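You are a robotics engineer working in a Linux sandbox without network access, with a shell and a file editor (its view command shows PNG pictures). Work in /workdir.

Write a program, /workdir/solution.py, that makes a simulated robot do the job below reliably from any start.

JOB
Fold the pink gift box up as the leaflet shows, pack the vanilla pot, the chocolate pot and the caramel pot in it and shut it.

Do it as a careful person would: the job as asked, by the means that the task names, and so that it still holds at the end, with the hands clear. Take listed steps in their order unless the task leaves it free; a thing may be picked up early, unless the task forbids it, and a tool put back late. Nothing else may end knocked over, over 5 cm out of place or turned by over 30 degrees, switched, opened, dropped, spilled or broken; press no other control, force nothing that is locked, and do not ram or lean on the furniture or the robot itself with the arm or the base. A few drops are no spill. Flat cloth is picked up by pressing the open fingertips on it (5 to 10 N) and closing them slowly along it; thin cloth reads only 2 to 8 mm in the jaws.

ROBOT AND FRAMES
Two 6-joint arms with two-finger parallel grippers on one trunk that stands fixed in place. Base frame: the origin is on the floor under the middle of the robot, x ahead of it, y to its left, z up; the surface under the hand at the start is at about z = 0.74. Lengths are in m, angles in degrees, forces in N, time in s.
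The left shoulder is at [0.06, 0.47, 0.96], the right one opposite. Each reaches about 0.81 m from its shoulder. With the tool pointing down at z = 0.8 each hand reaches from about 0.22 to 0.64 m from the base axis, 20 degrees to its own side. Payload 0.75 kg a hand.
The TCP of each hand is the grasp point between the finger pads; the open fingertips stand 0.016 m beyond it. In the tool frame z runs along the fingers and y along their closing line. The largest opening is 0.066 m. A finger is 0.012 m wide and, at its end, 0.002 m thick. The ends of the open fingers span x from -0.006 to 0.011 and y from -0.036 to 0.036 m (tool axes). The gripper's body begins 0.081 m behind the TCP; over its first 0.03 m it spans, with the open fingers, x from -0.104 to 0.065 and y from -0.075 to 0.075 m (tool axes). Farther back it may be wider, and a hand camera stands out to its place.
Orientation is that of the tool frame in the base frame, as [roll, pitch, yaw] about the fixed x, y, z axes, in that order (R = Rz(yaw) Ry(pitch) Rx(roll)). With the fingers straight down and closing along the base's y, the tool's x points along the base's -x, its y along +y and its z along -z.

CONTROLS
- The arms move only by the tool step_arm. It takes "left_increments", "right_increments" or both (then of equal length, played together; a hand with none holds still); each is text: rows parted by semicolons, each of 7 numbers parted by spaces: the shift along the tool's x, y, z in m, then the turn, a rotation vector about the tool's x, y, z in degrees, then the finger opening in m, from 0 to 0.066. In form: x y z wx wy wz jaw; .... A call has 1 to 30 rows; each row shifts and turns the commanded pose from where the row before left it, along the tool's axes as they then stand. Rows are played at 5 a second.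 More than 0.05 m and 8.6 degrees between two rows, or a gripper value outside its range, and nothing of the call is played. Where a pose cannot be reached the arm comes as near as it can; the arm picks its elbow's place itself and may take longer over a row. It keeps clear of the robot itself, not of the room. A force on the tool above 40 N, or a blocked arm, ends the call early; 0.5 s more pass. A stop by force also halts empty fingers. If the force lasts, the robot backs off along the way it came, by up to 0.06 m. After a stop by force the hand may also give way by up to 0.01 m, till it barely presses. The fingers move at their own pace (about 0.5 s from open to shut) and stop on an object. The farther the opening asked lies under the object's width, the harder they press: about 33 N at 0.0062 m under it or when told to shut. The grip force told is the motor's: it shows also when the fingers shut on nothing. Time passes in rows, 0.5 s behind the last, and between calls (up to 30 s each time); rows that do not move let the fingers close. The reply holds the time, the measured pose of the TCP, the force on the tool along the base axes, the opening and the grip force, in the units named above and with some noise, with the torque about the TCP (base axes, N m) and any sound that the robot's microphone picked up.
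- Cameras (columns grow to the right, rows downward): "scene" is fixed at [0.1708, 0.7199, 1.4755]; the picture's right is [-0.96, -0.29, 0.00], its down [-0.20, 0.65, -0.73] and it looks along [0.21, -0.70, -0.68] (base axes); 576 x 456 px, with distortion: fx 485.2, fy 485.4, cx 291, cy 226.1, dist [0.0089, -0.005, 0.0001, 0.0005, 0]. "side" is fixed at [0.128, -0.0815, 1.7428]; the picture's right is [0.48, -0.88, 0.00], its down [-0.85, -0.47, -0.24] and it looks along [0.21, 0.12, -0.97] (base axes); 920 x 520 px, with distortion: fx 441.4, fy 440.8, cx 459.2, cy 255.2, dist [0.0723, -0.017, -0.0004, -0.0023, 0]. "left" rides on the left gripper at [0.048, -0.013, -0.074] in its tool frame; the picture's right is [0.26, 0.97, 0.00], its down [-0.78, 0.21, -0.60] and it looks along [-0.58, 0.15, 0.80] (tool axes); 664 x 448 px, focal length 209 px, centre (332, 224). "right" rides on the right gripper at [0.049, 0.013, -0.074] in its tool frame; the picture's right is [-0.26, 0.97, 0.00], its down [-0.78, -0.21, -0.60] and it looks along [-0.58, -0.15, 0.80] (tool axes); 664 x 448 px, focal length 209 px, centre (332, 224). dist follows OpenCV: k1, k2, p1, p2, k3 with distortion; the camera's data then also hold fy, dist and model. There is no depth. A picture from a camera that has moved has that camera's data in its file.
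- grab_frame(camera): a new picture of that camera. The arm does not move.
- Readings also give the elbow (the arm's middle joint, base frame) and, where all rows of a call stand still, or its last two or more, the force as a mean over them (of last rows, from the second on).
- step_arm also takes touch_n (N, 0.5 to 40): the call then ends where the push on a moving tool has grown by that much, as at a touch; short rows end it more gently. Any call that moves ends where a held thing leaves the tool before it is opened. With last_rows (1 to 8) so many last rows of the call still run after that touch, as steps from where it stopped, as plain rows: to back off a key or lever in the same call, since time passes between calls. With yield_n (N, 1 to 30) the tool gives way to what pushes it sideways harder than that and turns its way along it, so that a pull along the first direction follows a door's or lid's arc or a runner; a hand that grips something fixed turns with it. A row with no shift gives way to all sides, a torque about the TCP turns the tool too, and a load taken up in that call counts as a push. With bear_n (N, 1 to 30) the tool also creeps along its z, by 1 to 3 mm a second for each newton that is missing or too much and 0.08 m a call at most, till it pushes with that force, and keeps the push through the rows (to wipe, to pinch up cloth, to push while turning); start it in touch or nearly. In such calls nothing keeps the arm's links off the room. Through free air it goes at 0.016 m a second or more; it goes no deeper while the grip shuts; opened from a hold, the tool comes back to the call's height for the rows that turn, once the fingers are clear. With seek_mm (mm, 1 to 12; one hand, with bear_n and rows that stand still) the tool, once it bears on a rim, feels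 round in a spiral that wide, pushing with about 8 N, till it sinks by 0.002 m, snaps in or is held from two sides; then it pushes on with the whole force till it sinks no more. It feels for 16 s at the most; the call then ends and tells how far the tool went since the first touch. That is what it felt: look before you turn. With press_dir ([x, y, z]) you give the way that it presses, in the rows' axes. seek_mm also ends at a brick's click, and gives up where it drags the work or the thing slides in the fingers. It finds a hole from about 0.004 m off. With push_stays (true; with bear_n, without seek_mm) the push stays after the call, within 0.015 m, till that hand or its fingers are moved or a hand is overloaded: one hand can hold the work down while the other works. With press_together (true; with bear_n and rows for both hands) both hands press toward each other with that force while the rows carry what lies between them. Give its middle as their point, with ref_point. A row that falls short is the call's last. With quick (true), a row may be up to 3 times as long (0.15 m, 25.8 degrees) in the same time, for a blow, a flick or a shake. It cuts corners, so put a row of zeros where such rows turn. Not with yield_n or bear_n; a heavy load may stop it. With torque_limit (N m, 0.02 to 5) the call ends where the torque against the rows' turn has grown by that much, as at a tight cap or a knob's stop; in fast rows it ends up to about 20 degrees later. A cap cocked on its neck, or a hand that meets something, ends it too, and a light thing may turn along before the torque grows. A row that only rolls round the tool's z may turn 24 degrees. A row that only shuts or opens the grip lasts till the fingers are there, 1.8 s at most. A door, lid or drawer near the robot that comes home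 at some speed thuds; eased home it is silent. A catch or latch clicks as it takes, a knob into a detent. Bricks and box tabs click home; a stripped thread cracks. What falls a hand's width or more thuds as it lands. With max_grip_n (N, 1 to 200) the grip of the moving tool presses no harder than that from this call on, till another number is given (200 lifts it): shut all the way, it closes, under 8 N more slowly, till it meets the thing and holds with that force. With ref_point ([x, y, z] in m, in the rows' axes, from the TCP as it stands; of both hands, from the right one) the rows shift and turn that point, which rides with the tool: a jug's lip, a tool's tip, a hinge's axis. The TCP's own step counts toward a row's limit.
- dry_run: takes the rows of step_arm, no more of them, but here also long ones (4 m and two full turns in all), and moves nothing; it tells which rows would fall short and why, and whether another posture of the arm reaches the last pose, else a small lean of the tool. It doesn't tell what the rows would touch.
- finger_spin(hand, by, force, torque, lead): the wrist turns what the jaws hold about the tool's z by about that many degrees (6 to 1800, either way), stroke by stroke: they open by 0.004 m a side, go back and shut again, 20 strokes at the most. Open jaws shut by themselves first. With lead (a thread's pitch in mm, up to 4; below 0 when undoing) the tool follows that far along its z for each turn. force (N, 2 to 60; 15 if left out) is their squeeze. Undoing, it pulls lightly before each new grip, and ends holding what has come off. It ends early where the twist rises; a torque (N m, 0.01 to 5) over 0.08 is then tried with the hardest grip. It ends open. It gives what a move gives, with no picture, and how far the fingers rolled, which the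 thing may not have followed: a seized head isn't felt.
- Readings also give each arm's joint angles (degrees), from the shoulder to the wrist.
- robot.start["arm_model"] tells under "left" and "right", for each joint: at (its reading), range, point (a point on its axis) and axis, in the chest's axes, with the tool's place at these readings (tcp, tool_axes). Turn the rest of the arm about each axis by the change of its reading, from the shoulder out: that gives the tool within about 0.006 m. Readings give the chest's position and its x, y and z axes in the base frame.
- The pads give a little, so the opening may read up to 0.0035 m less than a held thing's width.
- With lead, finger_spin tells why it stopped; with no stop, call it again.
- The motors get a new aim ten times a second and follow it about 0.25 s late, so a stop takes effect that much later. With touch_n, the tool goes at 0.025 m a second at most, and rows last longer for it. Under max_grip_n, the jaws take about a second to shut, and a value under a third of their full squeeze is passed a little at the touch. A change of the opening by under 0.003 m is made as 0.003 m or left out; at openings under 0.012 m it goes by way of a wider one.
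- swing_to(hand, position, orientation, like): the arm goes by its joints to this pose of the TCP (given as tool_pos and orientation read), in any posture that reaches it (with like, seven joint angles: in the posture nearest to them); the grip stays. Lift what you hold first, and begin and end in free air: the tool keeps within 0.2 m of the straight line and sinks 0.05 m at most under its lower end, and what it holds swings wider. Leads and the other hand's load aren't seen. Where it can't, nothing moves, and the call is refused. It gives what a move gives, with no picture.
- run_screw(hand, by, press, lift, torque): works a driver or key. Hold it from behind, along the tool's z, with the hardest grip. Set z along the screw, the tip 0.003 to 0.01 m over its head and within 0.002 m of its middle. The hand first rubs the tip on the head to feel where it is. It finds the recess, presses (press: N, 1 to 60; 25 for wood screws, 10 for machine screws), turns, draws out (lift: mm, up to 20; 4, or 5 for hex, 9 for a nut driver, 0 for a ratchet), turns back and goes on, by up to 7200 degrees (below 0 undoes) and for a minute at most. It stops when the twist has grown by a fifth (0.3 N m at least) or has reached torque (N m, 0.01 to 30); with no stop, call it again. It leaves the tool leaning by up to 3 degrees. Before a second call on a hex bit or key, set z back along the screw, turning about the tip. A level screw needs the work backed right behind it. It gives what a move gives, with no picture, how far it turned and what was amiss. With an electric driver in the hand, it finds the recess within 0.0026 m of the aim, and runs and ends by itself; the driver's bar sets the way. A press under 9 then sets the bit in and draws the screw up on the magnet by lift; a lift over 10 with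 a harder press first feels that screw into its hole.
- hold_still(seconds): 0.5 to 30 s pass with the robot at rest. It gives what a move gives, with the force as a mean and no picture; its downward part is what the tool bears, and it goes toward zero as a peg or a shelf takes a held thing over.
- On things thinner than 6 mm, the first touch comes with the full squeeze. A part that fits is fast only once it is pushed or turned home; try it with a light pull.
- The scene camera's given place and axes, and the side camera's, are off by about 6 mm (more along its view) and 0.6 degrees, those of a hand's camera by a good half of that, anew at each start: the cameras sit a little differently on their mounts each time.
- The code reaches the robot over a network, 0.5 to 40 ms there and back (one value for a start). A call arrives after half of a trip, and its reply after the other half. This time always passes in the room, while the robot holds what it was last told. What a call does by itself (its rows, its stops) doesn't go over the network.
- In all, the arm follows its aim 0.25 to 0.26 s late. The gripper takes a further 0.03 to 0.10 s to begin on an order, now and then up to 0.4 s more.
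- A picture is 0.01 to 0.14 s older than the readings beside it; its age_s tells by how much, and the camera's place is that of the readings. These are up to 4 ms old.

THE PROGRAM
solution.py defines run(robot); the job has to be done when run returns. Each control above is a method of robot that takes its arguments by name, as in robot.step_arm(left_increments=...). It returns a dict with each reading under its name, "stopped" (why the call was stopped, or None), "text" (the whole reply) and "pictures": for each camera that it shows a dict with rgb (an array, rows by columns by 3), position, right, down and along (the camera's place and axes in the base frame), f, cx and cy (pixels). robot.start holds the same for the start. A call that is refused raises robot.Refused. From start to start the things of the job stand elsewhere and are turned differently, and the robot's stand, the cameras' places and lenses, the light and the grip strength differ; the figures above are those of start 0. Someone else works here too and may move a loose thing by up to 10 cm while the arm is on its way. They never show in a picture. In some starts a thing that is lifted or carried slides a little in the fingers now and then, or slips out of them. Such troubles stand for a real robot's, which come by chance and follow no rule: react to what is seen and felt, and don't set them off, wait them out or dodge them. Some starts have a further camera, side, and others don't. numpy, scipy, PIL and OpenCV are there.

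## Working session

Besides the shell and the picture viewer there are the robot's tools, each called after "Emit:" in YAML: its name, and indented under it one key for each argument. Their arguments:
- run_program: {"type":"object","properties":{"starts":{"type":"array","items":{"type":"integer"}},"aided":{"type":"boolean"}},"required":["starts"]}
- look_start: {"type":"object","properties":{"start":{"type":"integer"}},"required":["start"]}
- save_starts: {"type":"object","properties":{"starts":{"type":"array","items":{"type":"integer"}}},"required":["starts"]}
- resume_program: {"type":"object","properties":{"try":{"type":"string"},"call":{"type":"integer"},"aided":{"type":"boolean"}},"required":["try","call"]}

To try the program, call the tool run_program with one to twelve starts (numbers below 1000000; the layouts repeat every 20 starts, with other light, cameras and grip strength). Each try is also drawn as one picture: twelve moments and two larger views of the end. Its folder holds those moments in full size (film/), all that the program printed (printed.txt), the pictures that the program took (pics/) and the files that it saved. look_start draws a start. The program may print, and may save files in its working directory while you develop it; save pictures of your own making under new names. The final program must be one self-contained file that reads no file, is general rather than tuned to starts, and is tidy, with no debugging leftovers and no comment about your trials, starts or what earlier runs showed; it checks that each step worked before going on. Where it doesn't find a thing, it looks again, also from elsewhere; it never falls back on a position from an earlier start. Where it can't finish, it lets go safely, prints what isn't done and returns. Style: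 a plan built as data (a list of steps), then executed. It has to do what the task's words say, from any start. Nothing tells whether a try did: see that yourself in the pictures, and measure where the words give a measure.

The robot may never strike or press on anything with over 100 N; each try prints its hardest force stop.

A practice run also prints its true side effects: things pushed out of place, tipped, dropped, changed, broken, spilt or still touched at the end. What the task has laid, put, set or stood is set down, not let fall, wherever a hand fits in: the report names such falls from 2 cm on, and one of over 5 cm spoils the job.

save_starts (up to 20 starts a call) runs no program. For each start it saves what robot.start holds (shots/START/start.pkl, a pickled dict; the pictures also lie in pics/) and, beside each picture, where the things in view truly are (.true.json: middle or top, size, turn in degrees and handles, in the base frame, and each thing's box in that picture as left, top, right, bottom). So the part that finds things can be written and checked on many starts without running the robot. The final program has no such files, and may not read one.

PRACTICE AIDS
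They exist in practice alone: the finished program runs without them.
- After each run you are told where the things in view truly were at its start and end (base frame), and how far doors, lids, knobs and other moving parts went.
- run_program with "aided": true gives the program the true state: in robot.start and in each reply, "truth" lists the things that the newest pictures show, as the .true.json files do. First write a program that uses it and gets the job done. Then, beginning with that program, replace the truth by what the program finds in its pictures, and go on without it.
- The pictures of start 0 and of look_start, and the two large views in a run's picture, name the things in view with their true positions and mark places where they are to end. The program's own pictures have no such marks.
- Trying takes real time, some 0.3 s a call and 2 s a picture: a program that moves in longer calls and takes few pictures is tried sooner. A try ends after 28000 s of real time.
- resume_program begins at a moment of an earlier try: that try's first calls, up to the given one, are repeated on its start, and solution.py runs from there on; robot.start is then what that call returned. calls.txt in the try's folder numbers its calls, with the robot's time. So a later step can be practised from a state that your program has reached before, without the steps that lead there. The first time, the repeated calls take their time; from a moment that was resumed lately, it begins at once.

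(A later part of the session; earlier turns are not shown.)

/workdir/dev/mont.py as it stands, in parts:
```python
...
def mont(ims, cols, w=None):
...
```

View /workdir/runs/106_start73/film.png

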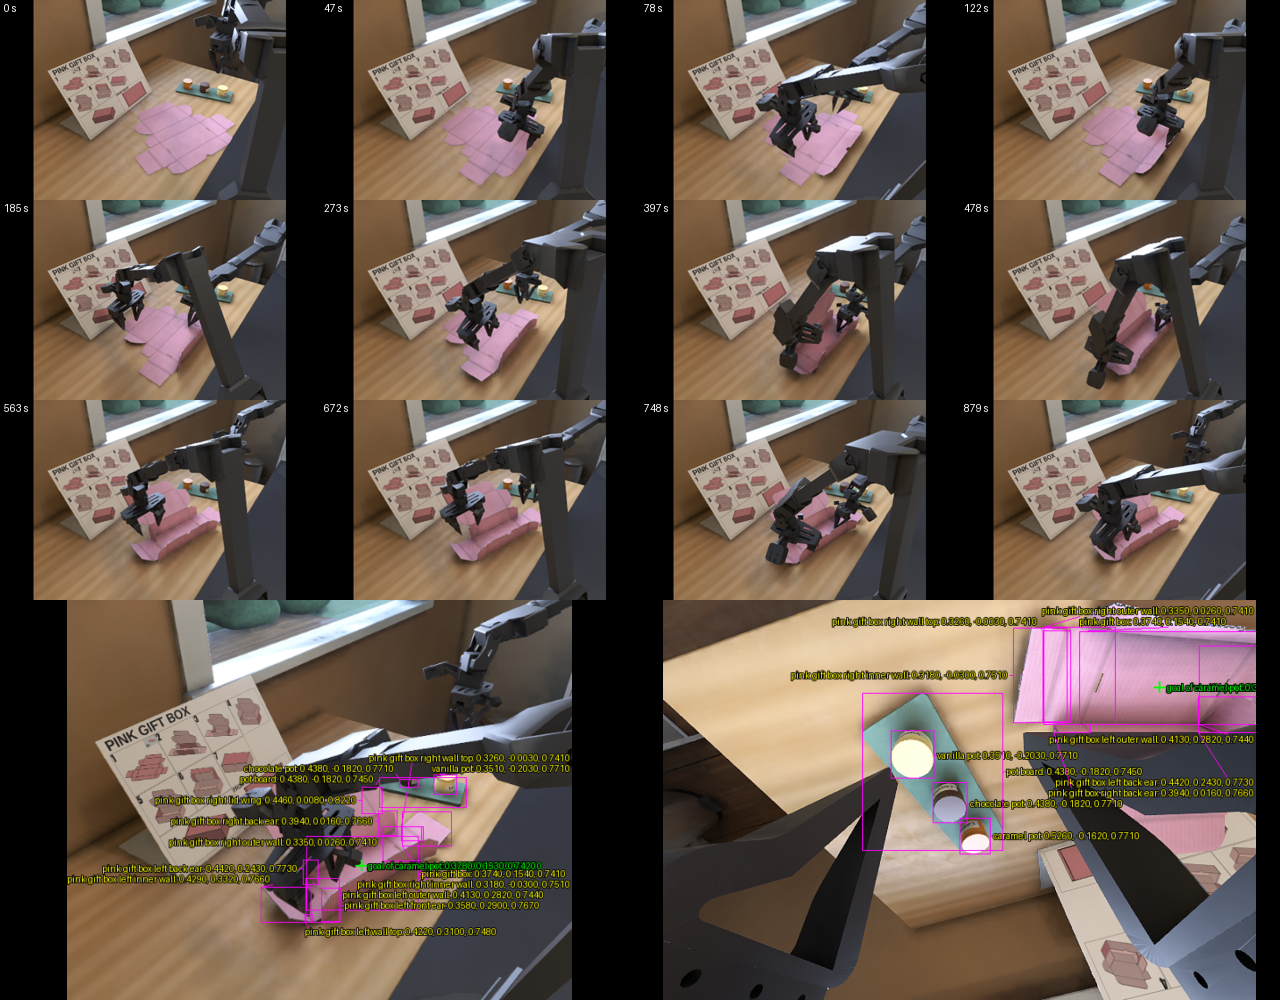

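```bash
cd /workdir; ls runs/106_start73 runs/106_start73/film; ls runs/106_start73/pics | wc -l; head -5 runs/106_start73/calls.txt | cut -c1-300; cat src/p5_skills.py
```

```text
runs/106_start73:
calls.txt
film
film.png
pics
printed.txt
solution.py

runs/106_start73/film:
00_0s.png
01_47s.png
02_78s.png
03_122s.png
04_185s.png
05_273s.png
06_397s.png
07_478s.png
08_563s.png
09_672s.png
10_748s.png
11_879s.png
232
1 0.9 s swing_to
2 1.6 s swing_to
3 1.6 s grab_frame
4 2.1 s grab_frame
5 2.3 s grab_frame
from p4_worker import *


# ---------------------------------------------------------------- the flat blank

FOLDING_PLACE, PACKING_PLACE = (0.346, 0.176), (0.346, 0.06)
SET_SECONDS = 8
FLOOR_HOLDS = {"flat": Aim((75, 25, 1), tool_axes(-70, 22, -10), 0, 14),
               RIGHT: Aim((75, -16, 1), tool_axes(180, 22, -10), 0, 16),
               LEFT: Aim((-55, 0, 1), tool_axes(90, -8, -3), 0, 14)}


def find_blank(job):
    """Find the flat blank and set the cameras by it; from the parking places if it doesn't show from here."""
    tracker = job.tracker
    for attempt in range(2):
        pictures = [job.picture(camera) for camera in (*HANDS, "scene")]
        before = tracker.belief()
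        tracker.search_box(pictures)
        tracker.update(pictures[2:], 45)
        for picture in pictures[:2]:
            tracker.seat_camera(picture)
            tracker.search_wrist(picture)
        tracker.update(pictures[:2], 30)
        if all(picture.matches[:, 1].sum() > 0.6 * len(picture.matches) + 10 for picture in pictures):
            return
        tracker.believe(before)
        job.both({hand: [job.parking(hand).moved(w=60 + 40 * attempt)] for hand in HANDS}, slack=np.inf)
    raise Trouble("the blank is not in sight")


def off_place(job, place, shift, swing):
    """Whether the box lies farther than that from a place, or more turned than that from square."""
    return distance(job.tracker.desk(), frame((*place, TABLE_Z), turn(-np.pi / 2 * W)), shift, swing) > 1


def drag_blank(job):
    """Slide the blank under two shut hands to where both arms reach all of it."""
    def hold(hand):
        aims = [Aim((142 * SIDE[hand], 0, 1.5), tool_axes(0, lean * SIDE[hand], 3), 0)
                for lean in ((8, 20, 32) if hand == LEFT else (18, 26, 34, 42))]
        return next((aim for aim in aims if job.reaches(hand, aim.moved(w=100))), aims[-1])

    for hand in HANDS:
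        if job.angle("front") > 5:
            job.travel(hand, hold(hand).moved(w=100).opened(66))
    for _ in range(8):
        holds = {hand: hold(hand) for hand in HANDS}
        for height, jaw in ((100, 66), (30, 40)):
            job.both({hand: [aim.moved(w=height).opened(jaw)] for hand, aim in holds.items()}, free=True, slack=30)
            before = job.tracker.desk()
            job.look(*HANDS)
            if height == 30 and not off_place(job, FOLDING_PLACE, 7 * MM, 2.5):
                return
            if distance(job.tracker.desk(), before, 20 * MM, 6) > 1:
                job.both({hand: [job.here(hand).moved(w=100 - height)] for hand in HANDS}, slack=30)
                break
        else:
            job.both({hand: [aim.moved(w=12)] for hand, aim in holds.items()}, free=True)
            job.both({hand: [aim, aim.pushing(7)] for hand, aim in holds.items()}, step=6)
            job.slide_box(FOLDING_PLACE, press=7, drag=5)
            job.both({hand: [aim, aim.moved(w=15)] for hand, aim in holds.items()})
    raise Trouble("the blank does not stay in place")


def pry(job, name, edge, outward, roll, grip):
    """Start a flap that lies flat: one fingertip stands on the card, the other nips the flap's
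    edge, and the hand rolls about the first."""
    heel = np.array([*edge, 0]) - 65.5 * outward
    upright = tool_axes(90 if outward[1] else 0)

    def aim(width, angle, lift=0):
        way = outward * cos(angle) + W * sin(angle)
        return Aim(heel + way * (2 + width / 2) + lift * W, turn(np.cross(outward, W) * np.radians(angle)) @ upright, width)

    if edge[0] < 0:
        job.hold_floor(RIGHT, FLOOR_HOLDS["flat"])
    else:
        job.park(RIGHT)
    job.approach(LEFT, aim(66, 0, 50))
    for angle in (-1.4, -2.2, -0.8, -2.8):
        job.settle(LEFT, aim(66, angle, 9), tries=2, max_grip_n=grip)
        job.engaged[LEFT] = "pry"
        job.go(LEFT, aim(66, angle, 1.5), aim(66, angle).pushing(14), step=4)
        press = 14 + np.clip(27 - norm(job.arms[LEFT].force), -5, 5)
        job.go(LEFT, aim(66, angle).pushing(press))
        job.squeeze(LEFT, 42)
        width = job.width(LEFT)
        if width > 56:
            break
        job.go(LEFT, aim(width, angle, 7))
    for angles, least in ((np.r_[ramp(angle, 1, 0.3), ramp(1, 3, 0.5), ramp(3, 14, 1)], 56),
                          (ramp(14, roll, 1.5), 47), ([roll] * 16, 47)):
        if job.width(LEFT) > least:
            job.go(LEFT, *[aim(width - 7 * (a / 42) ** 2, a).opened(42).pushing(press) for a in angles])
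            angle = angles[-1]
    width = job.width(LEFT)
    wider, held = min(width + 7, 66), width > 47
    job.go(LEFT, aim(width, angle, 0.5).pushing(0.3 * press), aim(wider, angle, 4), aim(wider, angle, 10),
           aim(wider, angle / 2, 45), aim(66, 0, 70))
    job.engaged[LEFT] = None
    job.inspect(LEFT, **{name: roll / 2 if held else job.angle(name) + 4})
    if not held and job.angle(name) < roll / 2:
        raise Trouble("the flap has slipped out of the nip")


# ---------------------------------------------------------------- front and back walls, ears

def wall_frame(wall, angle):
    """The foot of a long wall at that angle, the way up it, and its inner side."""
    way = V if wall == "back" else -V
    return 51 * way + 0.75 * W, way * cos(angle) + W * sin(angle), W * cos(angle) - way * sin(angle)


def fold_front(job):
    """Push the front wall well past upright with one finger, so that it springs back to about upright."""
    axes = tool_axes(90, -20, -3)

    def aim(angle, gap=0, force=0):
        foot, up, inner = wall_frame("front", angle)
        hang = np.interp(angle, [20, 50], [8, 13]) * wall_frame("front", max(angle, 90))[1]
        tip = foot + 55.8 * up - hang - np.interp(angle, [20, 90, 150], [0, 0.75, 3.3]) * inner + 22 * U - gap * V
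        return Aim(tip + 33 * jaw_line(axes, V), axes, 66, force * inner + np.interp(angle, [30, 70], [3, 0]) * V * (force > 0))

    job.hold_floor(RIGHT, FLOOR_HOLDS["flat"])
    job.approach(LEFT, aim(job.angle("front"), 7).moved(w=60))
    start = max(job.angle("front"), 13)
    job.glide(LEFT, aim(start, 7).moved(w=15))
    job.settle(LEFT, aim(start, 7))
    job.engaged[LEFT] = "push"
    job.go(LEFT, aim(start, 0, 0.5), step=4)
    job.go(LEFT, *[aim(angle, 0, np.interp(angle, [20, 160], [1, 4])) for angle in ramp(start, 151, 3)])
    job.wait(SET_SECONDS)
    job.go(LEFT, *[aim(angle, 0, 1) for angle in ramp(151, 100, 4)], aim(95, 8))
    for side in HANDS:
        job.tracker.expect(side + " front ear", -11, 4)
    job.inspect(LEFT, front=86)


def from_left(angle, tilt, rise=0):
    """Tool axes that come from the left at a sheet that slopes up to the back, with the jaws across it."""
    _, up, inner = wall_frame("back", angle)
    return axes_from(cos(rise) * (sin(tilt) * up - cos(tilt) * U) + sin(rise) * inner, up)


def raise_back(job):
    """Slip a finger under the left wing and on under the lid, and swing lid and back wall upright."""
    def aim(angle, u=-80):
        _, up, inner = wall_frame("back", angle)
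        axes = from_left(angle, np.interp(angle, [0, 90], [0, 35]), np.interp(angle, [0, 45, 90], [36, 18, 12]))
        return Aim((u, 51, 6 * cos(angle)) + 115 * up + 30 * jaw_line(axes, inner), axes, 60)

    job.hold_floor(RIGHT, FLOOR_HOLDS[RIGHT])
    start = job.angle("back") * (job.angle("back") > 6)
    job.approach(LEFT, aim(start, -168).moved(w=35))
    job.settle(LEFT, aim(start, -160), tries=3)
    job.engaged[LEFT] = "push"
    job.go(LEFT, aim(start), step=8)
    job.go(LEFT, *[aim(angle) for angle in ramp(start, 90, 5)])
    job.wait(SET_SECONDS)
    job.go(LEFT, *[aim(angle) for angle in ramp(90, 50, 5)], aim(50, -140))
    job.tracker.expect("left wing", job.angle("left wing"), 8)
    job.inspect(LEFT, back=48)


def crease_back(job):
    """Pinch the lid near its hinge and fold the back wall far over; the lid bends back and stays out of the way."""
    def aim(angle, lid, effort=0):
        foot, up, inner = wall_frame("back", angle)
        push = np.interp(angle, [50, 100, 128, 151], [0, 4.5, 4, 0]) * inner - np.interp(angle, [65, 90, 128, 151], [0, 11, 8, 0]) * W
        return Aim(foot + 55.8 * up - 84 * U + 20 * wall_frame("back", angle + lid)[1], from_left(angle + lid, 40), 0, effort * push)

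    job.hold_floor(RIGHT, FLOOR_HOLDS[RIGHT])
    job.approach(LEFT, aim(job.angle("back"), job.angle("lid")).opened(60).back(90))
    start, lid = job.angle("back"), job.angle("lid")
    job.engaged[LEFT] = "pinch"
    job.settle(LEFT, aim(start, lid).opened(50))
    job.pinch([LEFT], lambda _: aim(start, lid))
    job.go(LEFT, *[aim(*both, 1) for both in ramp((start, lid), (128, -62), 3)])
    job.park(RIGHT)
    job.go(LEFT, *[aim(*both, 1) for both in ramp((128, -62), (151, -65), 3)])
    job.wait(SET_SECONDS)
    job.go(LEFT, *[aim(*both) for both in ramp((151, -65), (82, -37), 3)])
    job.withdraw(LEFT, 100, wider=48)
    job.tracker.loosen(4 * MM)
    job.tracker.expect("left wing", 12, 6)
    job.inspect(LEFT, back=80, lid=-37)


def fold_ear(job, hand, wall):
    """Push an ear well past its place with the shut fingers while the other hand pins the floor.
    The right one also props the front wall, which would else lean in till its ear digs into the end flap."""
    name, out = f"{hand} {wall} ear", SIDE[hand] * U

    def aim(angle, gap=0):
        foot, up, inner = wall_frame(wall, job.angle(wall))
        along, outer = out * cos(angle) + inner * sin(angle), out * sin(angle) - inner * cos(angle)
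        point = (foot + 103.5 * out + np.interp(angle, [0, 150], [29, 25]) * up
                 + np.interp(angle, [0, 50], [41, 38]) * along + (4.5 + gap) * outer)
        if wall == "front":
            axes = tool_axes(95, SIDE[hand] * 22, np.interp(angle, [0, 130], [0, 4]))
        elif hand == LEFT:
            axes = tool_axes(105, np.interp(angle, [0, 60], [-40, -36]), np.interp(angle, [0, 130], [-10, -20]))
        else:
            axes = tool_axes(70, np.interp(angle, [0, 90], [36, 22]), np.interp(angle, [0, 130], [0, -20]))
        return Aim(point, axes, 0)

    if job.engaged[hand]:
        job.park(hand)
    job.hold_floor(OTHER[hand], FLOOR_HOLDS[OTHER[hand]])
    job.approach(hand, aim(job.angle(name), 10).back(70).opened(66))
    start = job.angle(name)
    job.glide(hand, aim(start, 10).back(40))
    job.engaged[hand] = "push"
    job.settle(hand, aim(start, 10))
    for first, last in ((start, max(start, 60)), (max(start, 60), 100), (100, 150)):
        job.feel_way(hand, *[aim(angle) for angle in ramp(first, last, 8)], lag=16)
    job.wait(SET_SECONDS)
    job.glide(hand, *[aim(angle) for angle in ramp(150, 90, 8)], aim(90, 10))
    job.inspect(hand, **{name: 85, wall: min(job.angle(wall), 78 if wall == "front" else 70)})


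def stand_wall(job, wall):
    """Pinch a long wall's left ear and bring the wall upright; the back wall is held there, and with it the box."""
    back = wall == "back"

    def aim(angle):
        foot, up, inner = wall_frame(wall, angle)
        lean = -14 + 0.9 * (92 - angle) if back else 2 - 0.9 * (92 - angle)
        return Aim(foot - 103.5 * U + (9 if back else 30) * up + 32.5 * inner, tool_axes(180, 0, lean), 0)

    job.park(RIGHT)
    job.approach(LEFT, aim(job.angle(wall)).moved(w=95 if back else 75).opened(66), folds=(wall, f"left {wall} ear"))
    start, end = min(job.angle(wall), 88), 95
    job.engaged[LEFT] = "pinch"
    job.settle(LEFT, *[aim(start).moved(w=height).opened(32) for height in (55, 20, 0)])
    job.pinch([LEFT], lambda _: aim(start))
    job.go(LEFT, *[aim(angle).pushing(4 * (angle - start) / (end - start)) for angle in ramp(start, end, 2)])
    job.tracker.expect(f"left {wall} ear", 90, 2)
    if back:
        job.go(LEFT, job.here(LEFT).pushing(14))
        job.tracker.expect(wall, 92, 2)
        job.engaged[LEFT] = "ear"
    else:
        job.wait(SET_SECONDS)
        job.go(LEFT, aim(90))
        job.inspect(LEFT, front=87)
```

```bash
cd /workdir; cat src/p4_worker.py src/p3_arm.py src/p9_plan.py
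```

```text
from p3_arm import *


# ---------------------------------------------------------------- working at the box

def tool_axes(yaw=0.0, lean_u=0.0, lean_v=0.0):
    """Tool axes in the box frame. At yaw 0 the jaws close along u with the camera in front;
    the leans (degrees) tip the gripper's body toward +u and +v."""
    return turn(np.radians([-lean_v, lean_u, 0.0])) @ turn(np.radians(yaw + 90) * W) @ np.diag([-1.0, 1, -1])


def axes_from(body, camera):
    """Tool axes with the gripper's body in one direction from the tips, and its camera toward another."""
    z = -unit(body)
    x = unit(camera - z * (camera @ z))
    return np.c_[x, np.cross(z, x), z]


def jaw_line(axes, toward):
    """The closing line of the jaws, pointing that way."""
    return axes[:, 1] * np.sign(axes[:, 1] @ toward)


class Aim(namedtuple("Aim", "point axes jaw push", defaults=(None, 0))):
    """A waypoint in the box frame (mm): the point midway between the fingertips, the tool's axes,
    the opening (None keeps it) and the push (N; a number pushes down)."""

    def moved(self, u=0, v=0, w=0):
        return self._replace(point=np.add(self.point, (u, v, w)))

    def back(self, length):
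        return self._replace(point=self.point - length * self.axes[:, 2])

    def opened(self, jaw):
        return self._replace(jaw=jaw)

    def pushing(self, push):
        return self._replace(push=push)


class Worker(Rig):
    """Moves and looks, all relative to the box."""
    PARKING = {LEFT: (0.31, 0.39, 0.90), RIGHT: (0.31, -0.15, 0.92)}

    def __init__(self, robot):
        super().__init__(robot)
        self.engaged, self.packed, self.homes = dict.fromkeys(HANDS), {}, []
        for hand in HANDS:
            self.anchor(hand)

    def angle(self, name):
        return self.tracker.angle(name)

    def width(self, hand):
        return self.arms[hand].width / MM

    def spot(self, aim):
        desk = self.tracker.desk()
        push = -aim.push * W if np.isscalar(aim.push) else desk[:3, :3] @ aim.push
        return Spot(desk @ frame(np.multiply(aim.point, MM), aim.axes), None if aim.jaw is None else aim.jaw * MM, push)

    def aim_at(self, pose):
        pose = inv(self.tracker.desk()) @ pose
        return Aim(pose[:3, 3] / MM, pose[:3, :3])

    def here(self, hand):
        return self.aim_at(self.tip(hand))

    def gap_to(self, hand, aim):
        return norm(self.here(hand).point - aim.point)

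    def reaches(self, hand, aim):
        pose = self.spot(aim).pose
        return self.joints_for(hand, pose, self.chains[hand].posture(pose @ inv(TIP)))[1] < MM

    # ---- moving

    def both(self, ways, step=25, swing=5.5, slack=5, **options):
        """Straight moves of one or both hands through their aims, in steps of that many mm and degrees."""
        paths = {}
        for hand, way in ways.items():
            paths[hand], miss = self.straight_path(hand, [self.spot(aim) for aim in way], step * MM, swing)
            if miss > slack * MM:
                raise Trouble(f"the {hand} hand cannot reach there")
        self.play(paths, **options)

    def go(self, hand, *aims, **options):
        self.both({hand: aims}, **options)

    def glide(self, hand, *aims, **options):
        """A move that meets nothing but air or a loose flap."""
        self.go(hand, *aims, free=True, **options)

    def feel_way(self, hand, *aims, lag=8.5, **options):
        """Glide, and make sure that nothing has held the hand up by more than that (mm)."""
        way = unit(aims[-1].point - self.here(hand).point)
        self.glide(hand, *aims, **options)
        if (aims[-1].point - self.here(hand).point) @ way > lag:
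            raise Trouble(f"something is in the {hand} hand's way")

    def settle(self, hand, *aims, tries=1, **options):
        """Glide, then make good what is left of the error."""
        self.glide(hand, *aims, **options)
        for _ in range(tries):
            if self.gap_to(hand, aims[-1]) > 0.8:
                self.glide(hand, aims[-1])

    def squeeze(self, hand, jaw, rows=4, **options):
        """Move the jaws alone."""
        arm = self.arms[hand]
        arm.jaw = jaw * MM
        self.send(**{hand + "_increments": "; ".join([f"0 0 0 0 0 0 {arm.jaw:.4f}"] * rows)}, **options)

    def pinch(self, hands, aim_for):
        """Shut the jaws on a sheet of card, and check that it is between them."""
        self.both({hand: [aim_for(hand).opened(jaw) for jaw in (22, 12, 4, 0, 0, 0)] for hand in hands}, max_grip_n=200)
        for hand in hands:
            self.engaged[hand] = "pinch"
            if not 0.4 < self.width(hand) < 4:
                raise Trouble(f"the {hand} hand missed the card")

    def bear_down(self, hand, aim, reading):
        """Push down harder and harder, till the force reads that much or something clicks."""
        push, clicks = 12, self.clicks
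        for _ in range(5):
            self.go(hand, *[aim.pushing(push)] * 4)
            missing = reading - norm(self.arms[hand].force)
            if missing < 2 or self.clicks > clicks:
                break
            push += min(0.6 * missing, 7)

    def withdraw(self, hand, length=70, wider=16):
        """Open the jaws a little and draw the hand back along its fingers."""
        if self.engaged[hand]:
            self.engaged[hand] = None
            here, jaw = self.here(hand), min(self.width(hand) + wider, 66)
            self.go(hand, here, here.opened(jaw), here, here.back(10), here.back(length), slack=np.inf, max_grip_n=200)

    def obstacles(self, hand):
        other = self.arms[OTHER[hand]]
        parts = np.vstack([(part[:, None] + part).reshape(-1, 3) / 2 for part in hand_parts(other.width)])
        return np.vstack([self.tracker.faces(), apply(self.tracker.tool(other.hand, other.joints), parts)]
                         + [cap + POT_SKIN for cap in self.tracker.pots.values()])

    def parking(self, hand):
        axes = turn(-np.pi / 2 * W) @ tool_axes(0, -8 if hand == LEFT else 8)
        return self.aim_at(frame(self.PARKING[hand], axes)).opened(66)

    def travel(self, hand, aim):
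        """A long way through free air, by the shortest of some routes that keeps well off everything."""
        self.withdraw(hand)
        other = OTHER[hand]
        if not self.engaged[other] and SIDE[hand] * (aim.point - self.here(other).point)[0] < 110:
            self.park(other)
        here, points, best = self.here(hand), self.obstacles(hand), (np.inf, None)
        for detour, height in lattice((0, 1), (0, 100, 140, 180, 220)):
            rise, drop = (a.moved(w=max(height - a.point[2], 0)) for a in (here, aim))
            way = [rise] + [self.parking(hand).opened(None)] * int(detour) + [drop, aim]
            path, miss = self.joint_path(hand, [self.spot(a) for a in way])
            if miss > 5 * MM:
                continue
            gaps = np.array([clearance(self.tracker.tool(hand, joints), jaw, points) for joints, jaw, _ in path]) / MM
            best = min(best, (len(path) + (np.maximum(20 - gaps, 0) ** 2).sum() / 10, path), key=lambda b: b[0])
            if gaps.min() > 20:
                break
        if best[1] is None:
            raise Trouble(f"the {hand} hand cannot reach there")
        self.play({hand: best[1]}, free=True)
        if self.gap_to(hand, aim) > 6:
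            self.anchor(hand)
            self.glide(hand, aim)

    def park(self, hand):
        if self.gap_to(hand, self.parking(hand)) > 20:
            self.travel(hand, self.parking(hand))

    def approach(self, hand, aim, folds=()):
        """Travel to a place near the work and look from there; follow the box if it has moved."""
        for _ in range(3):
            self.travel(hand, aim)
            self.look(hand, folds={name: self.angle(name) for name in folds})
            if self.gap_to(hand, aim) < 15:
                return
        raise Trouble("the box keeps moving")

    def hold_floor(self, hand, aim):
        """Pin the box to the table with one shut hand."""
        if self.engaged[hand] != "floor" or self.gap_to(hand, aim) > 8:
            self.travel(hand, aim.moved(w=100).pushing(0))
            self.engaged[hand] = "floor"
            self.glide(hand, aim.moved(w=14).pushing(0))
            self.go(hand, aim.moved(w=0.5).pushing(0), aim, step=6)

    def slide_box(self, place, press, drag=0.0):
        """With both hands on it, slide the box to a place (x, y), squared to the robot."""
        tracker = self.tracker
        goal = frame((*place, tracker.x[2]), turn(-np.pi / 2 * W))
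        holds = {hand: self.here(hand) for hand in HANDS}
        for _ in range(2):
            start = tracker.desk()
            shares = np.linspace(0, 1, int(distance(start, goal, 5 * MM, 1.5)) + 2)
            paths = {}
            for hand, hold in holds.items():
                local = frame(hold.point * MM, hold.axes)
                push = unit((goal @ local - start @ local)[:3, 3]) * drag - press * W
                way = [Spot(between(start, goal, share) @ local, None, push) for share in shares]
                paths[hand] = self.straight_path(hand, way + [Spot(goal @ local, None, -press * W)])[0]
            self.play(paths)
            left, right = (self.tip(hand)[:3, 3] for hand in HANDS)
            span, held = right - left, holds[RIGHT].point - holds[LEFT].point
            yaw = np.arctan2(span[1], span[0]) - np.arctan2(held[1], held[0])
            middle = (left + right - turn(yaw * W) @ (holds[LEFT].point + holds[RIGHT].point) * MM) / 2
            tracker.reset([0, 1, 5], [3 * MM, 3 * MM, 0.03], [*middle[:2], yaw])
            if distance(tracker.desk(), goal, 4 * MM, 1.5) < 1:
                break

    # ---- looking

    def look(self, *cameras, folds=()):
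        """Bring the belief up to date. Folds that were just worked on come with their likely angles.
        If the box is not as believed, all cameras look for it. Gives the first camera's picture."""
        tracker, pictures = self.tracker, [self.picture(camera) for camera in cameras]
        tracker.loosen(2 * MM)
        likely, former, before = dict(folds), {name: self.angle(name) for name in folds}, tracker.belief()
        fit = tracker.locate(pictures, likely, former)
        if fit.match < tracker.LEAST_MATCH or tracker.strays(fit):
            pictures += [self.picture(camera) for camera in (*HANDS, "scene") if camera not in cameras]
            tracker.believe(before)
            if tracker.relocate(pictures, likely, former).match < 0.35:
                tracker.believe(before)
                raise Trouble("the box is not in sight")
        tracker.pots.update({name: apply(tracker.desk(), place * MM) for name, place in self.packed.items()})
        return pictures[0]

    def inspect(self, hand, **folds):
        """After work on some folds: draw back and see where they have come to rest."""
        self.withdraw(hand)
        if self.width(hand) < 60:
            self.glide(hand, self.here(hand).opened(66), slack=np.inf)
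        self.look(hand, "scene", folds={name.replace("_", " "): angle for name, angle in folds.items()})
from p2_vision import *


# ---------------------------------------------------------------- moving

# A waypoint: the true pose of the fingertips' middle, the opening, and the force (N) to push with.
Spot = namedtuple("Spot", "pose jaw push", defaults=(None, np.zeros(3)))
JOINT_STIFFNESS = np.array([75, 240, 300, 60, 140, 15])
SAG = np.radians([0, -0.125, -0.1, -0.42, -0.2, -1.2])
FRICTION = np.radians([[0.16, 0.28, 0.25, 0.2, 0.21, 0.13], [0, 0.06, 0.04, 0, 0, 0]])


def between(a, b, share):
    return frame(a[:3, 3] + share * (b[:3, 3] - a[:3, 3]), a[:3, :3] @ turn(share * turn_of(inv(a) @ b)))


def distance(a, b, step, swing):
    """How many steps of that length (m) and swing (degrees) lie between two poses."""
    return max(norm(a[:3, 3] - b[:3, 3]) / step, np.degrees(norm(turn_of(inv(a) @ b))) / swing)


class Arm:
    """One arm: its readings, and commands that lead it by as much as its joints' friction holds it back."""

    def __init__(self, hand, chain, start):
        self.hand, self.chain, self.lag = hand, chain, np.zeros((2, 6))
        self.read(start)
        self.command, self.jaw, self.push, self.aim = self.pose, self.width, np.zeros(3), self.joints

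    def read(self, reply):
        hand = self.hand
        axes = Rotation.from_euler("xyz", reply[hand + "_orientation"], degrees=True).as_matrix()
        self.pose = frame(reply[hand + "_tool_pos"], axes)
        self.joints = self.chain.solve(self.pose, np.radians(reply[hand + "_joint angles"])[Chain.JOINTS])[0]
        self.width, self.grip = np.clip(reply[hand + "_gripper_width"], 0, 66 * MM), reply[hand + "_grasp_force"]
        self.force = np.array(reply[hand + "_wrist_force"])

    def dead_band(self, joints):
        """Least and greatest lead of the command at which each joint stays at rest."""
        tool, points, axes = self.chain.forward(joints)
        masses = [(0.35 * points[1] + 0.65 * points[2], 0.9, 2), ((points[2] + points[3]) / 2, 0.32, 3),
                  ((points[3] + points[4]) / 2, 0.41, 4), ((points[4] + points[5]) / 2, 0.12, 5),
                  (apply(tool, (-0.02, 0, -0.105)), 0.95, 6)]
        load = np.array([sum(m * np.cross(c - points[j], (0, 0, -9.81)) @ axes[j] for c, m, k in masses if j < k)
                         for j in range(6)])
        sag, friction = SAG * load, FRICTION[0] + FRICTION[1] * np.abs(load)
        return np.array([sag - friction, sag + friction]) + self.lag

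    def give(self, joints, push):
        """How far the joints yield when the fingertips push with that force."""
        tool, points, axes = self.chain.forward(joints)
        return np.cross(axes, (tool @ TIP)[:3, 3] - points) @ push / JOINT_STIFFNESS

    def origin(self):
        """Where the next move begins: a pushing arm goes on from its aim, a free one from where it is."""
        return self.aim if self.push.any() else self.joints

    def astray(self):
        return norm((self.chain.forward(self.aim)[0] - self.pose)[:3, 3])

    def rows(self, path, before):
        """Text rows for a path of (joint angles, jaw, push) that begins at the given joint angles."""
        before = before + self.give(before, self.push)
        lead = self.chain.solve(self.command, before)[0] - before
        rows = []
        for self.aim, self.jaw, self.push in path:
            give = self.give(self.aim, self.push)
            joints = self.aim + give
            low, high = self.dead_band(joints)
            lead = np.clip(np.clip(lead, low, high) + 6 * (joints - before) + 0.4 * give, low, high)
            pose = self.chain.forward(joints + lead)[0]
            pose = between(self.command, pose, 1 / max(1, distance(self.command, pose, 0.048, 8.4)))
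            step = inv(self.command) @ pose
            rows.append(" ".join("%.6f" % n for n in (*step[:3, 3], *np.degrees(turn_of(step)), self.jaw)))
            self.command, before = pose, joints
        self.leading = (lead - low) / (high - low)
        return "; ".join(rows)

    def learn(self):
        """After a free move: what is left of the error is the joints' sag in this posture."""
        if np.abs(self.aim - self.joints).max() < np.radians(1.5):
            share = 0.2 + 0.5 * np.array([1 - self.leading, self.leading])
            lag = np.clip(self.lag + share * (self.aim - self.joints), -0.01, 0.01)
            low, high = self.dead_band(self.joints) - self.lag + lag
            self.lag = lag + np.outer([-0.5, 0.5], np.maximum(np.radians(0.1) - (high - low), 0))


class Rig:
    """The robot, moved in terms of where its fingertips truly are."""

    def __init__(self, robot):
        self.robot, start = robot, robot.start
        chest = frame(start["chest position"], np.transpose(start["chest axes"]))
        self.chains = {h: Chain(start["arm_model"][h], chest) for h in HANDS}
        self.arms = {h: Arm(h, self.chains[h], start) for h in HANDS}
        self.tracker = Tracker(self.chains)
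        self.reply, self.clicks = start, 0

    def take(self, reply):
        self.reply = reply
        self.clicks += any(line.startswith("heard") and "click" in line for line in reply["text"].splitlines())
        for arm in self.arms.values():
            arm.read(reply)

    def wait(self, seconds):
        self.take(self.robot.hold_still(seconds=seconds))

    def anchor(self, hand):
        """Rows only shift the commanded pose. A swing to where the hand is makes that pose known."""
        arm = self.arms[hand]
        goal = arm.chain.forward(arm.joints + arm.dead_band(arm.joints).mean(0))[0]
        try:
            self.take(self.robot.swing_to(
                hand=hand, position=goal[:3, 3].tolist(), like=self.reply[hand + "_joint angles"],
                orientation=Rotation.from_matrix(goal[:3, :3]).as_euler("xyz", True).tolist()))
        except self.robot.Refused:
            goal = arm.pose
        arm.command, arm.aim, arm.push = goal, arm.joints, np.zeros(3)

    def picture(self, camera):
        data = self.robot.grab_frame(camera=camera)["pictures"][camera]
        return Picture(camera, data, {h: a.joints for h, a in self.arms.items()},
                       {h: a.width for h, a in self.arms.items()})

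    def tip(self, hand):
        """True pose of the point midway between the fingertips."""
        return self.tracker.tool(hand, self.arms[hand].joints) @ TIP

    def joints_for(self, hand, tip, near):
        tracker = self.tracker
        offsets, play = tracker.x[tracker.OFFSETS[hand]], nudge(tracker.x[tracker.PLAY[hand]])
        joints, miss = self.chains[hand].solve(tip @ inv(TIP) @ inv(play), near + offsets, safe=True)
        return joints - offsets, miss

    def straight_path(self, hand, way, step=25 * MM, swing=5.5):
        """Joint angles, opening and push, row by row through the waypoints; and the worst miss."""
        arm, path, worst = self.arms[hand], [], 0
        joints = arm.origin()
        here = Spot(self.tracker.tool(hand, joints) @ TIP, arm.jaw, arm.push)
        for spot in way:
            spot = spot._replace(jaw=here.jaw if spot.jaw is None else spot.jaw)
            count = int(max(distance(here.pose, spot.pose, step, swing), norm(spot.push - here.push) / 6)) + 1
            for share in np.arange(1, count + 1) / count:
                goal, miss = self.joints_for(hand, between(here.pose, spot.pose, share), joints)
                parts, worst = int(np.degrees(np.abs(goal - joints).max()) / 12) + 1, max(worst, miss)
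                path += [(q, spot.jaw, here.push + share * (spot.push - here.push))
                         for q in np.linspace(joints, goal, parts + 1)[1:]]
                joints = goal
            here = spot
        return path, worst

    def joint_path(self, hand, way):
        """Like straight_path, but each joint turns evenly: for long ways through free air."""
        arm, path = self.arms[hand], []
        joints, jaw = arm.origin(), arm.jaw
        for spot in way:
            tool = spot.pose @ inv(TIP)
            alike = distance(arm.chain.forward(joints)[0], tool, 0.15, 12) < 1
            goal, miss = self.joints_for(hand, spot.pose, joints if alike else arm.chain.posture(tool))
            poses = [arm.chain.forward(q)[0] for q in np.linspace(joints, goal, 9)]
            count = int(max(8 * max(distance(a, b, 30 * MM, 6.5) for a, b in zip(poses, poses[1:])),
                            np.degrees(np.abs(goal - joints).max()) / 12)) + 1
            jaw = jaw if spot.jaw is None else spot.jaw
            path += [(q, jaw, np.zeros(3)) for q in np.linspace(joints, goal, count + 1)[1:]]
            joints = goal
        return path, miss

    def send(self, **arguments):
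        """One step_arm call. If it doesn't run its course, both commanded poses have to be made known again."""
        try:
            self.take(self.robot.step_arm(**arguments))
            stopped = self.reply["stopped"]
        except self.robot.Refused as refusal:
            stopped = str(refusal)
        if stopped or any(arm.astray() > 45 * MM for arm in self.arms.values()):
            for hand in HANDS:
                self.anchor(hand)
            raise (Slip if "left the tool" in str(stopped) else Trouble)(stopped or "an arm is held up")

    def play(self, paths, free=False, **options):
        """Play the hands' paths together. After a free move, one that touches nothing firm, the arms learn."""
        count = max(len(path) for path in paths.values())
        paths = {hand: path + path[-1:] * (count - len(path)) for hand, path in paths.items()}
        for first in range(0, count, 30):
            rows = {}
            for hand, path in paths.items():
                arm = self.arms[hand]
                rows[hand + "_increments"] = arm.rows(path[first:first + 30], arm.aim if first else arm.origin())
            self.send(**rows, **options)
        if free:
            for hand in paths:
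                self.arms[hand].learn()
from p8_lid import *


# ---------------------------------------------------------------- the plan

# least: the angles that these folds must be seen to keep before the step counts as done.
Step = namedtuple("Step", "text action arguments least tries", defaults=((), {}, 4))
FOLDING_ACTIONS = (pry, fold_front, raise_back, crease_back, fold_ear, stand_wall)
PACKING_ACTIONS = (pack_pot, fold_wings)

PLAN = [
    Step("find the blank", find_blank),
    Step("find the pots", find_pots),
    Step("slide the blank between the hands", drag_blank),
    Step("start the front wall", pry, ("front", (-40, -106.8), -V, 38, 12), {"front": 11}, 8),
    Step("raise the front wall", fold_front, (), {"front": 72}),
    Step("start the left wing", pry, ("left wing", (-146.8, 169), -U, 28, 6), {"left wing": 11}, 8),
    Step("start the left end", pry, ("left inner", (-221, 22), -U, 42, 6), {"left inner": 14}, 8),
    Step("start the right end", pry, ("right inner", (221, -22), U, 42, 6), {"right inner": 14}, 8),
    Step("lift the back wall", raise_back, (), {"back": 30}),
    Step("raise the back wall", crease_back, (), {"back": 64}),
    *[Step(f"fold in the {hand} {wall} ear", fold_ear, (hand, wall), {f"{hand} {wall} ear": 72})
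      for hand in HANDS for wall in ("back", "front")],
    Step("stand the front wall upright", stand_wall, ("front",), {"front": 81}),
    Step("raise the right end wall", raise_end, (RIGHT,), {"right outer": 28}),
    Step("lock the right end wall", lock_end, (RIGHT,), {"right outer": 85}),
    Step("raise the left end wall", raise_end, (LEFT,), {"left outer": 28}),
    Step("lock the left end wall", lock_end, (LEFT,), {"left outer": 85}),
    Step("slide the box to the pots", slide_to_pots),
    *[Step(f"pack the {name} pot", pack_pot, (name,), {}, 6) for name in BERTHS],
    Step("fold the lid's wings", fold_wings, (), {"left wing": 52, "right wing": 52}),
    Step("fold the tuck flap", fold_tuck, (), {"tuck": 48}),
    Step("put the wings inside the end walls", enter_wings, (), {"lid": 33, "left wing": 80, "right wing": 80}),
    Step("put the tuck flap inside the front wall", enter_tuck),
    Step("press the lid shut", press_lid, (), {"lid": 87}),
]


def let_go(job):
    """Take both hands off the box, whatever they were doing; one that only holds it goes last."""
    for hand in sorted(HANDS, key=lambda hand: job.engaged[hand] in ("floor", "ear", "end")):
        for action in (job.withdraw, job.park):
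            try:
                action(hand)
            except Trouble as trouble:
                print(f"  while letting go: {trouble}")


def carry_out(job, step):
    """Try a step till it is seen to have worked; False if it never is."""
    for _ in range(step.tries):
        try:
            if step.action in FOLDING_ACTIONS and off_place(job, FOLDING_PLACE, 22 * MM, 9):
                drag_blank(job)
            if step.action in PACKING_ACTIONS and off_place(job, PACKING_PLACE, 30 * MM, 10):
                slide_to_pots(job)
            step.action(job, *step.arguments)
        except Trouble as trouble:
            print(f"  {step.text}: {trouble}")
            let_go(job)
            job.tracker.loosen(5 * MM)
            with suppress(Trouble):
                job.look(*HANDS, "scene", folds={name: job.angle(name) for name in {*step.least, *job.tracker.bent_folds()}})
            continue
        short = [name for name, least in step.least.items() if job.angle(name) < least]
        if not short:
            return True
        print(f"  {step.text}: not folded far enough: {', '.join(short)}")
    return False


def run(robot):
    job = Worker(robot)
    for number, step in enumerate(PLAN):
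        if not carry_out(job, step):
            let_go(job)
            print("Not done:", "; ".join(left.text for left in PLAN[number:]))
            return
        print("Done:", step.text)
```

```bash
cd /workdir; awk '$2>440' runs/106_start73/calls.txt | cut -c1-110 | awk '{printf "%s | ", $0} NR%4==0 {print ""}' | head -70; ls runs/106_start73/pics | grep png | tail -62 | tr '\n' ' '; cat dev/mont.py
```

```text
195 444.2 s hold_still | 196 449.7 s step_arm | 197 452.1 s step_arm | 198 453.3 s step_arm | 
199 453.4 s grab_frame | 200 453.4 s grab_frame | 201 466.0 s step_arm | 202 467.4 s step_arm | 
203 469.2 s step_arm | 204 472.1 s step_arm | 205 472.1 s grab_frame | 206 474.0 s step_arm | 
207 475.0 s step_arm | 208 475.7 s step_arm | 209 477.9 s step_arm | 210 479.9 s step_arm | 
211 481.9 s step_arm | 212 490.5 s hold_still | 213 492.9 s step_arm | 214 494.9 s step_arm | 
215 496.2 s step_arm | 216 496.2 s grab_frame | 217 496.3 s grab_frame | 218 502.1 s step_arm | 
219 502.1 s grab_frame | 220 504.1 s step_arm | 221 505.0 s step_arm | 222 505.8 s step_arm | 
223 508.6 s step_arm | 224 510.4 s step_arm | 225 512.5 s step_arm | 226 514.7 s step_arm | 
227 519.0 s step_arm | 228 521.6 s step_arm | 229 530.3 s step_arm | 230 530.3 s grab_frame | 
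231 530.4 s grab_frame | 232 530.4 s grab_frame | 233 562.7 s step_arm | 234 565.2 s step_arm | 
235 566.1 s step_arm | 236 566.1 s grab_frame | 237 566.2 s grab_frame | 238 568.2 s step_arm | 
239 568.2 s grab_frame | 240 568.2 s grab_frame | 241 570.1 s step_arm | 242 571.7 s step_arm | 
243 575.3 s step_arm | 244 576.6 s step_arm | 245 578.1 s step_arm | 246 578.2 s grab_frame | 
247 578.2 s grab_frame | 248 580.2 s step_arm | 249 580.3 s grab_frame | 250 580.3 s grab_frame | 
251 582.2 s step_arm | 252 583.8 s step_arm | 253 585.2 s step_arm | 254 586.5 s step_arm | 
255 588.0 s step_arm | 256 588.1 s grab_frame | 257 588.1 s grab_frame | 258 589.9 s step_arm | 
259 589.9 s grab_frame | 260 590.0 s grab_frame | 261 600.8 s step_arm | 262 601.5 s step_arm | 
263 603.0 s step_arm | 264 604.8 s step_arm | 265 609.7 s step_arm | 266 609.7 s grab_frame | 
267 611.2 s step_arm | 268 612.2 s step_arm | 269 612.9 s step_arm | 270 615.4 s step_arm | 
271 617.1 s step_arm | 272 617.9 s swing_to | 273 618.6 s swing_to | 274 620.9 s step_arm | 
275 625.3 s step_arm | 276 627.5 s step_arm | 277 636.9 s step_arm | 278 636.9 s grab_frame | 
279 637.0 s grab_frame | 280 637.1 s grab_frame | 281 669.2 s step_arm | 282 671.9 s step_arm | 
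283 672.8 s step_arm | 284 672.8 s grab_frame | 285 672.9 s grab_frame | 286 675.2 s step_arm | 
287 675.3 s grab_frame | 288 675.4 s grab_frame | 289 677.1 s step_arm | 290 678.7 s step_arm | 
291 682.6 s step_arm | 292 683.8 s step_arm | 293 685.1 s step_arm | 294 686.7 s step_arm | 
295 686.7 s grab_frame | 296 686.8 s grab_frame | 297 689.1 s step_arm | 298 689.1 s grab_frame | 
299 689.2 s grab_frame | 300 690.9 s step_arm | 301 692.7 s step_arm | 302 694.4 s step_arm | 
303 695.6 s step_arm | 304 697.3 s step_arm | 305 697.3 s grab_frame | 306 697.4 s grab_frame | 
307 699.8 s step_arm | 308 699.8 s grab_frame | 309 699.9 s grab_frame | 310 708.2 s step_arm | 
311 709.0 s step_arm | 312 710.4 s step_arm | 313 712.1 s step_arm | 314 719.2 s step_arm | 
315 719.2 s grab_frame | 316 719.7 s grab_frame | 317 719.7 s grab_frame | 318 725.1 s step_arm | 
319 726.3 s step_arm | 320 727.0 s step_arm | 321 729.6 s step_arm | 322 731.4 s step_arm | 
323 733.5 s step_arm | 324 742.0 s hold_still | 325 744.4 s step_arm | 326 746.6 s step_arm | 
327 747.9 s step_arm | 328 747.9 s grab_frame | 329 748.0 s grab_frame | 330 760.7 s grab_frame | 
331 795.2 s step_arm | 332 798.0 s step_arm | 333 804.9 s step_arm | 334 806.1 s step_arm | 
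335 807.1 s step_arm | 336 807.2 s grab_frame | 337 807.2 s grab_frame | 338 809.7 s step_arm | 
339 809.8 s grab_frame | 340 809.8 s grab_frame | 341 812.1 s step_arm | 342 813.9 s step_arm | 
343 817.3 s step_arm | 344 818.5 s step_arm | 345 820.2 s step_arm | 346 820.2 s grab_frame | 
347 820.3 s grab_frame | 348 822.6 s step_arm | 349 822.6 s grab_frame | 350 822.7 s grab_frame | 
351 824.7 s step_arm | 352 826.4 s step_arm | 353 827.8 s step_arm | 354 829.2 s step_arm | 
355 830.9 s step_arm | 356 830.9 s grab_frame | 357 831.0 s grab_frame | 358 833.3 s step_arm | 
359 833.3 s grab_frame | 360 833.4 s grab_frame | 361 841.8 s step_arm | 362 842.6 s step_arm | 
363 844.0 s step_arm | 364 845.8 s step_arm | 365 850.6 s step_arm | 366 850.6 s grab_frame | 
367 852.1 s step_arm | 368 853.1 s step_arm | 369 853.8 s step_arm | 370 856.3 s step_arm | 
371 858.1 s step_arm | 372 860.2 s step_arm | 373 862.4 s step_arm | 374 866.9 s step_arm | 
375 869.5 s step_arm | 376 879.3 s step_arm | 377 879.3 s grab_frame | 378 879.4 s grab_frame | 
379 879.5 s grab_frame | 219_left.png 220_scene.png 222_left.png 236_left.png 237_scene.png 242_left.png 254_left.png 255_scene.png 257_left.png 269_left.png 270_right.png 271_scene.png 276_left.png 277_right.png 279_left.png 280_right.png 286_left.png 287_right.png 289_left.png 290_right.png 296_left.png 297_right.png 299_left.png 300_right.png 307_left.png 320_left.png 321_right.png 322_scene.png 327_left.png 328_right.png 330_left.png 331_right.png 338_left.png 339_right.png 341_left.png 342_right.png 348_left.png 349_right.png 351_left.png 352_right.png 359_left.png 360_right.png 361_scene.png 372_left.png 373_scene.png 374_right.png 381_left.png 382_right.png 384_left.png 385_right.png 391_left.png 392_right.png 394_left.png 395_right.png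 401_left.png 402_right.png 404_left.png 405_right.png 412_left.png 423_left.png 424_right.png 425_scene.png import cv2, numpy as np, sys
def mont(ims, cols, w=None):
    if w: ims=[cv2.resize(i,(w,int(i.shape[0]*w/i.shape[1])),interpolation=cv2.INTER_AREA if w<i.shape[1] else cv2.INTER_CUBIC) for i in ims]
    H=max(i.shape[0] for i in ims); W=max(i.shape[1] for i in ims)
    rows=(len(ims)+cols-1)//cols
    M=np.zeros((rows*H,cols*W,3),np.uint8)
    for k,i in enumerate(ims):
        r,c=divmod(k,cols); M[r*H:r*H+i.shape[0],c*W:c*W+i.shape[1]]=i
    return M
```

```bash
cd /workdir; cat dev/pm.py; cat > /tmp/m.py <<'E'
import sys,cv2
sys.path.insert(0,'/workdir/dev')
from mont import mont
d=sys.argv[1]; ims=[]
for n in sys.argv[4:]:
    im=cv2.imread(f'/workdir/runs/{d}/pics/{n}.png')
    if 'scene' in n: im=cv2.resize(im[130:430,120:520],(664,498))[:448]
    cv2.putText(im,n,(5,20),0,0.7,(0,255,255),2); ims.append(im)
cv2.imwrite('/tmp/m.png',mont(ims,int(sys.argv[2]),int(sys.argv[3])))
E
python3 /tmp/m.py 106_start73 3 520 236_left 237_scene 242_left 254_left 255_scene 257_left 269_left 270_right 271_scene 307_left 320_left 322_scene
```

```text
"""pm.py 100_start47 cols width n1 n2 ... -> dev/t.png"""
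import sys,glob,cv2,numpy as np
sys.path.insert(0,'/workdir/dev')
from mont import mont
d=sys.argv[1]; ims=[]
for n in sys.argv[4:]:
    f=glob.glob(f'/workdir/runs/{d}/pics/{int(n):03d}_*.png')[0]; im=cv2.imread(f)
    if 'left' in f.split('/')[-1] or 'right' in f.split('/')[-1]: im=cv2.rotate(im,cv2.ROTATE_180)
    im=np.clip((im/255.)**.8*255,0,255).astype(np.uint8); cv2.putText(im,f.split('/')[-1][:-4],(5,22),0,.7,(0,255,255),2); ims.append(im)
cv2.imwrite('/workdir/dev/t.png',mont(ims,int(sys.argv[2]),int(sys.argv[3])))
```

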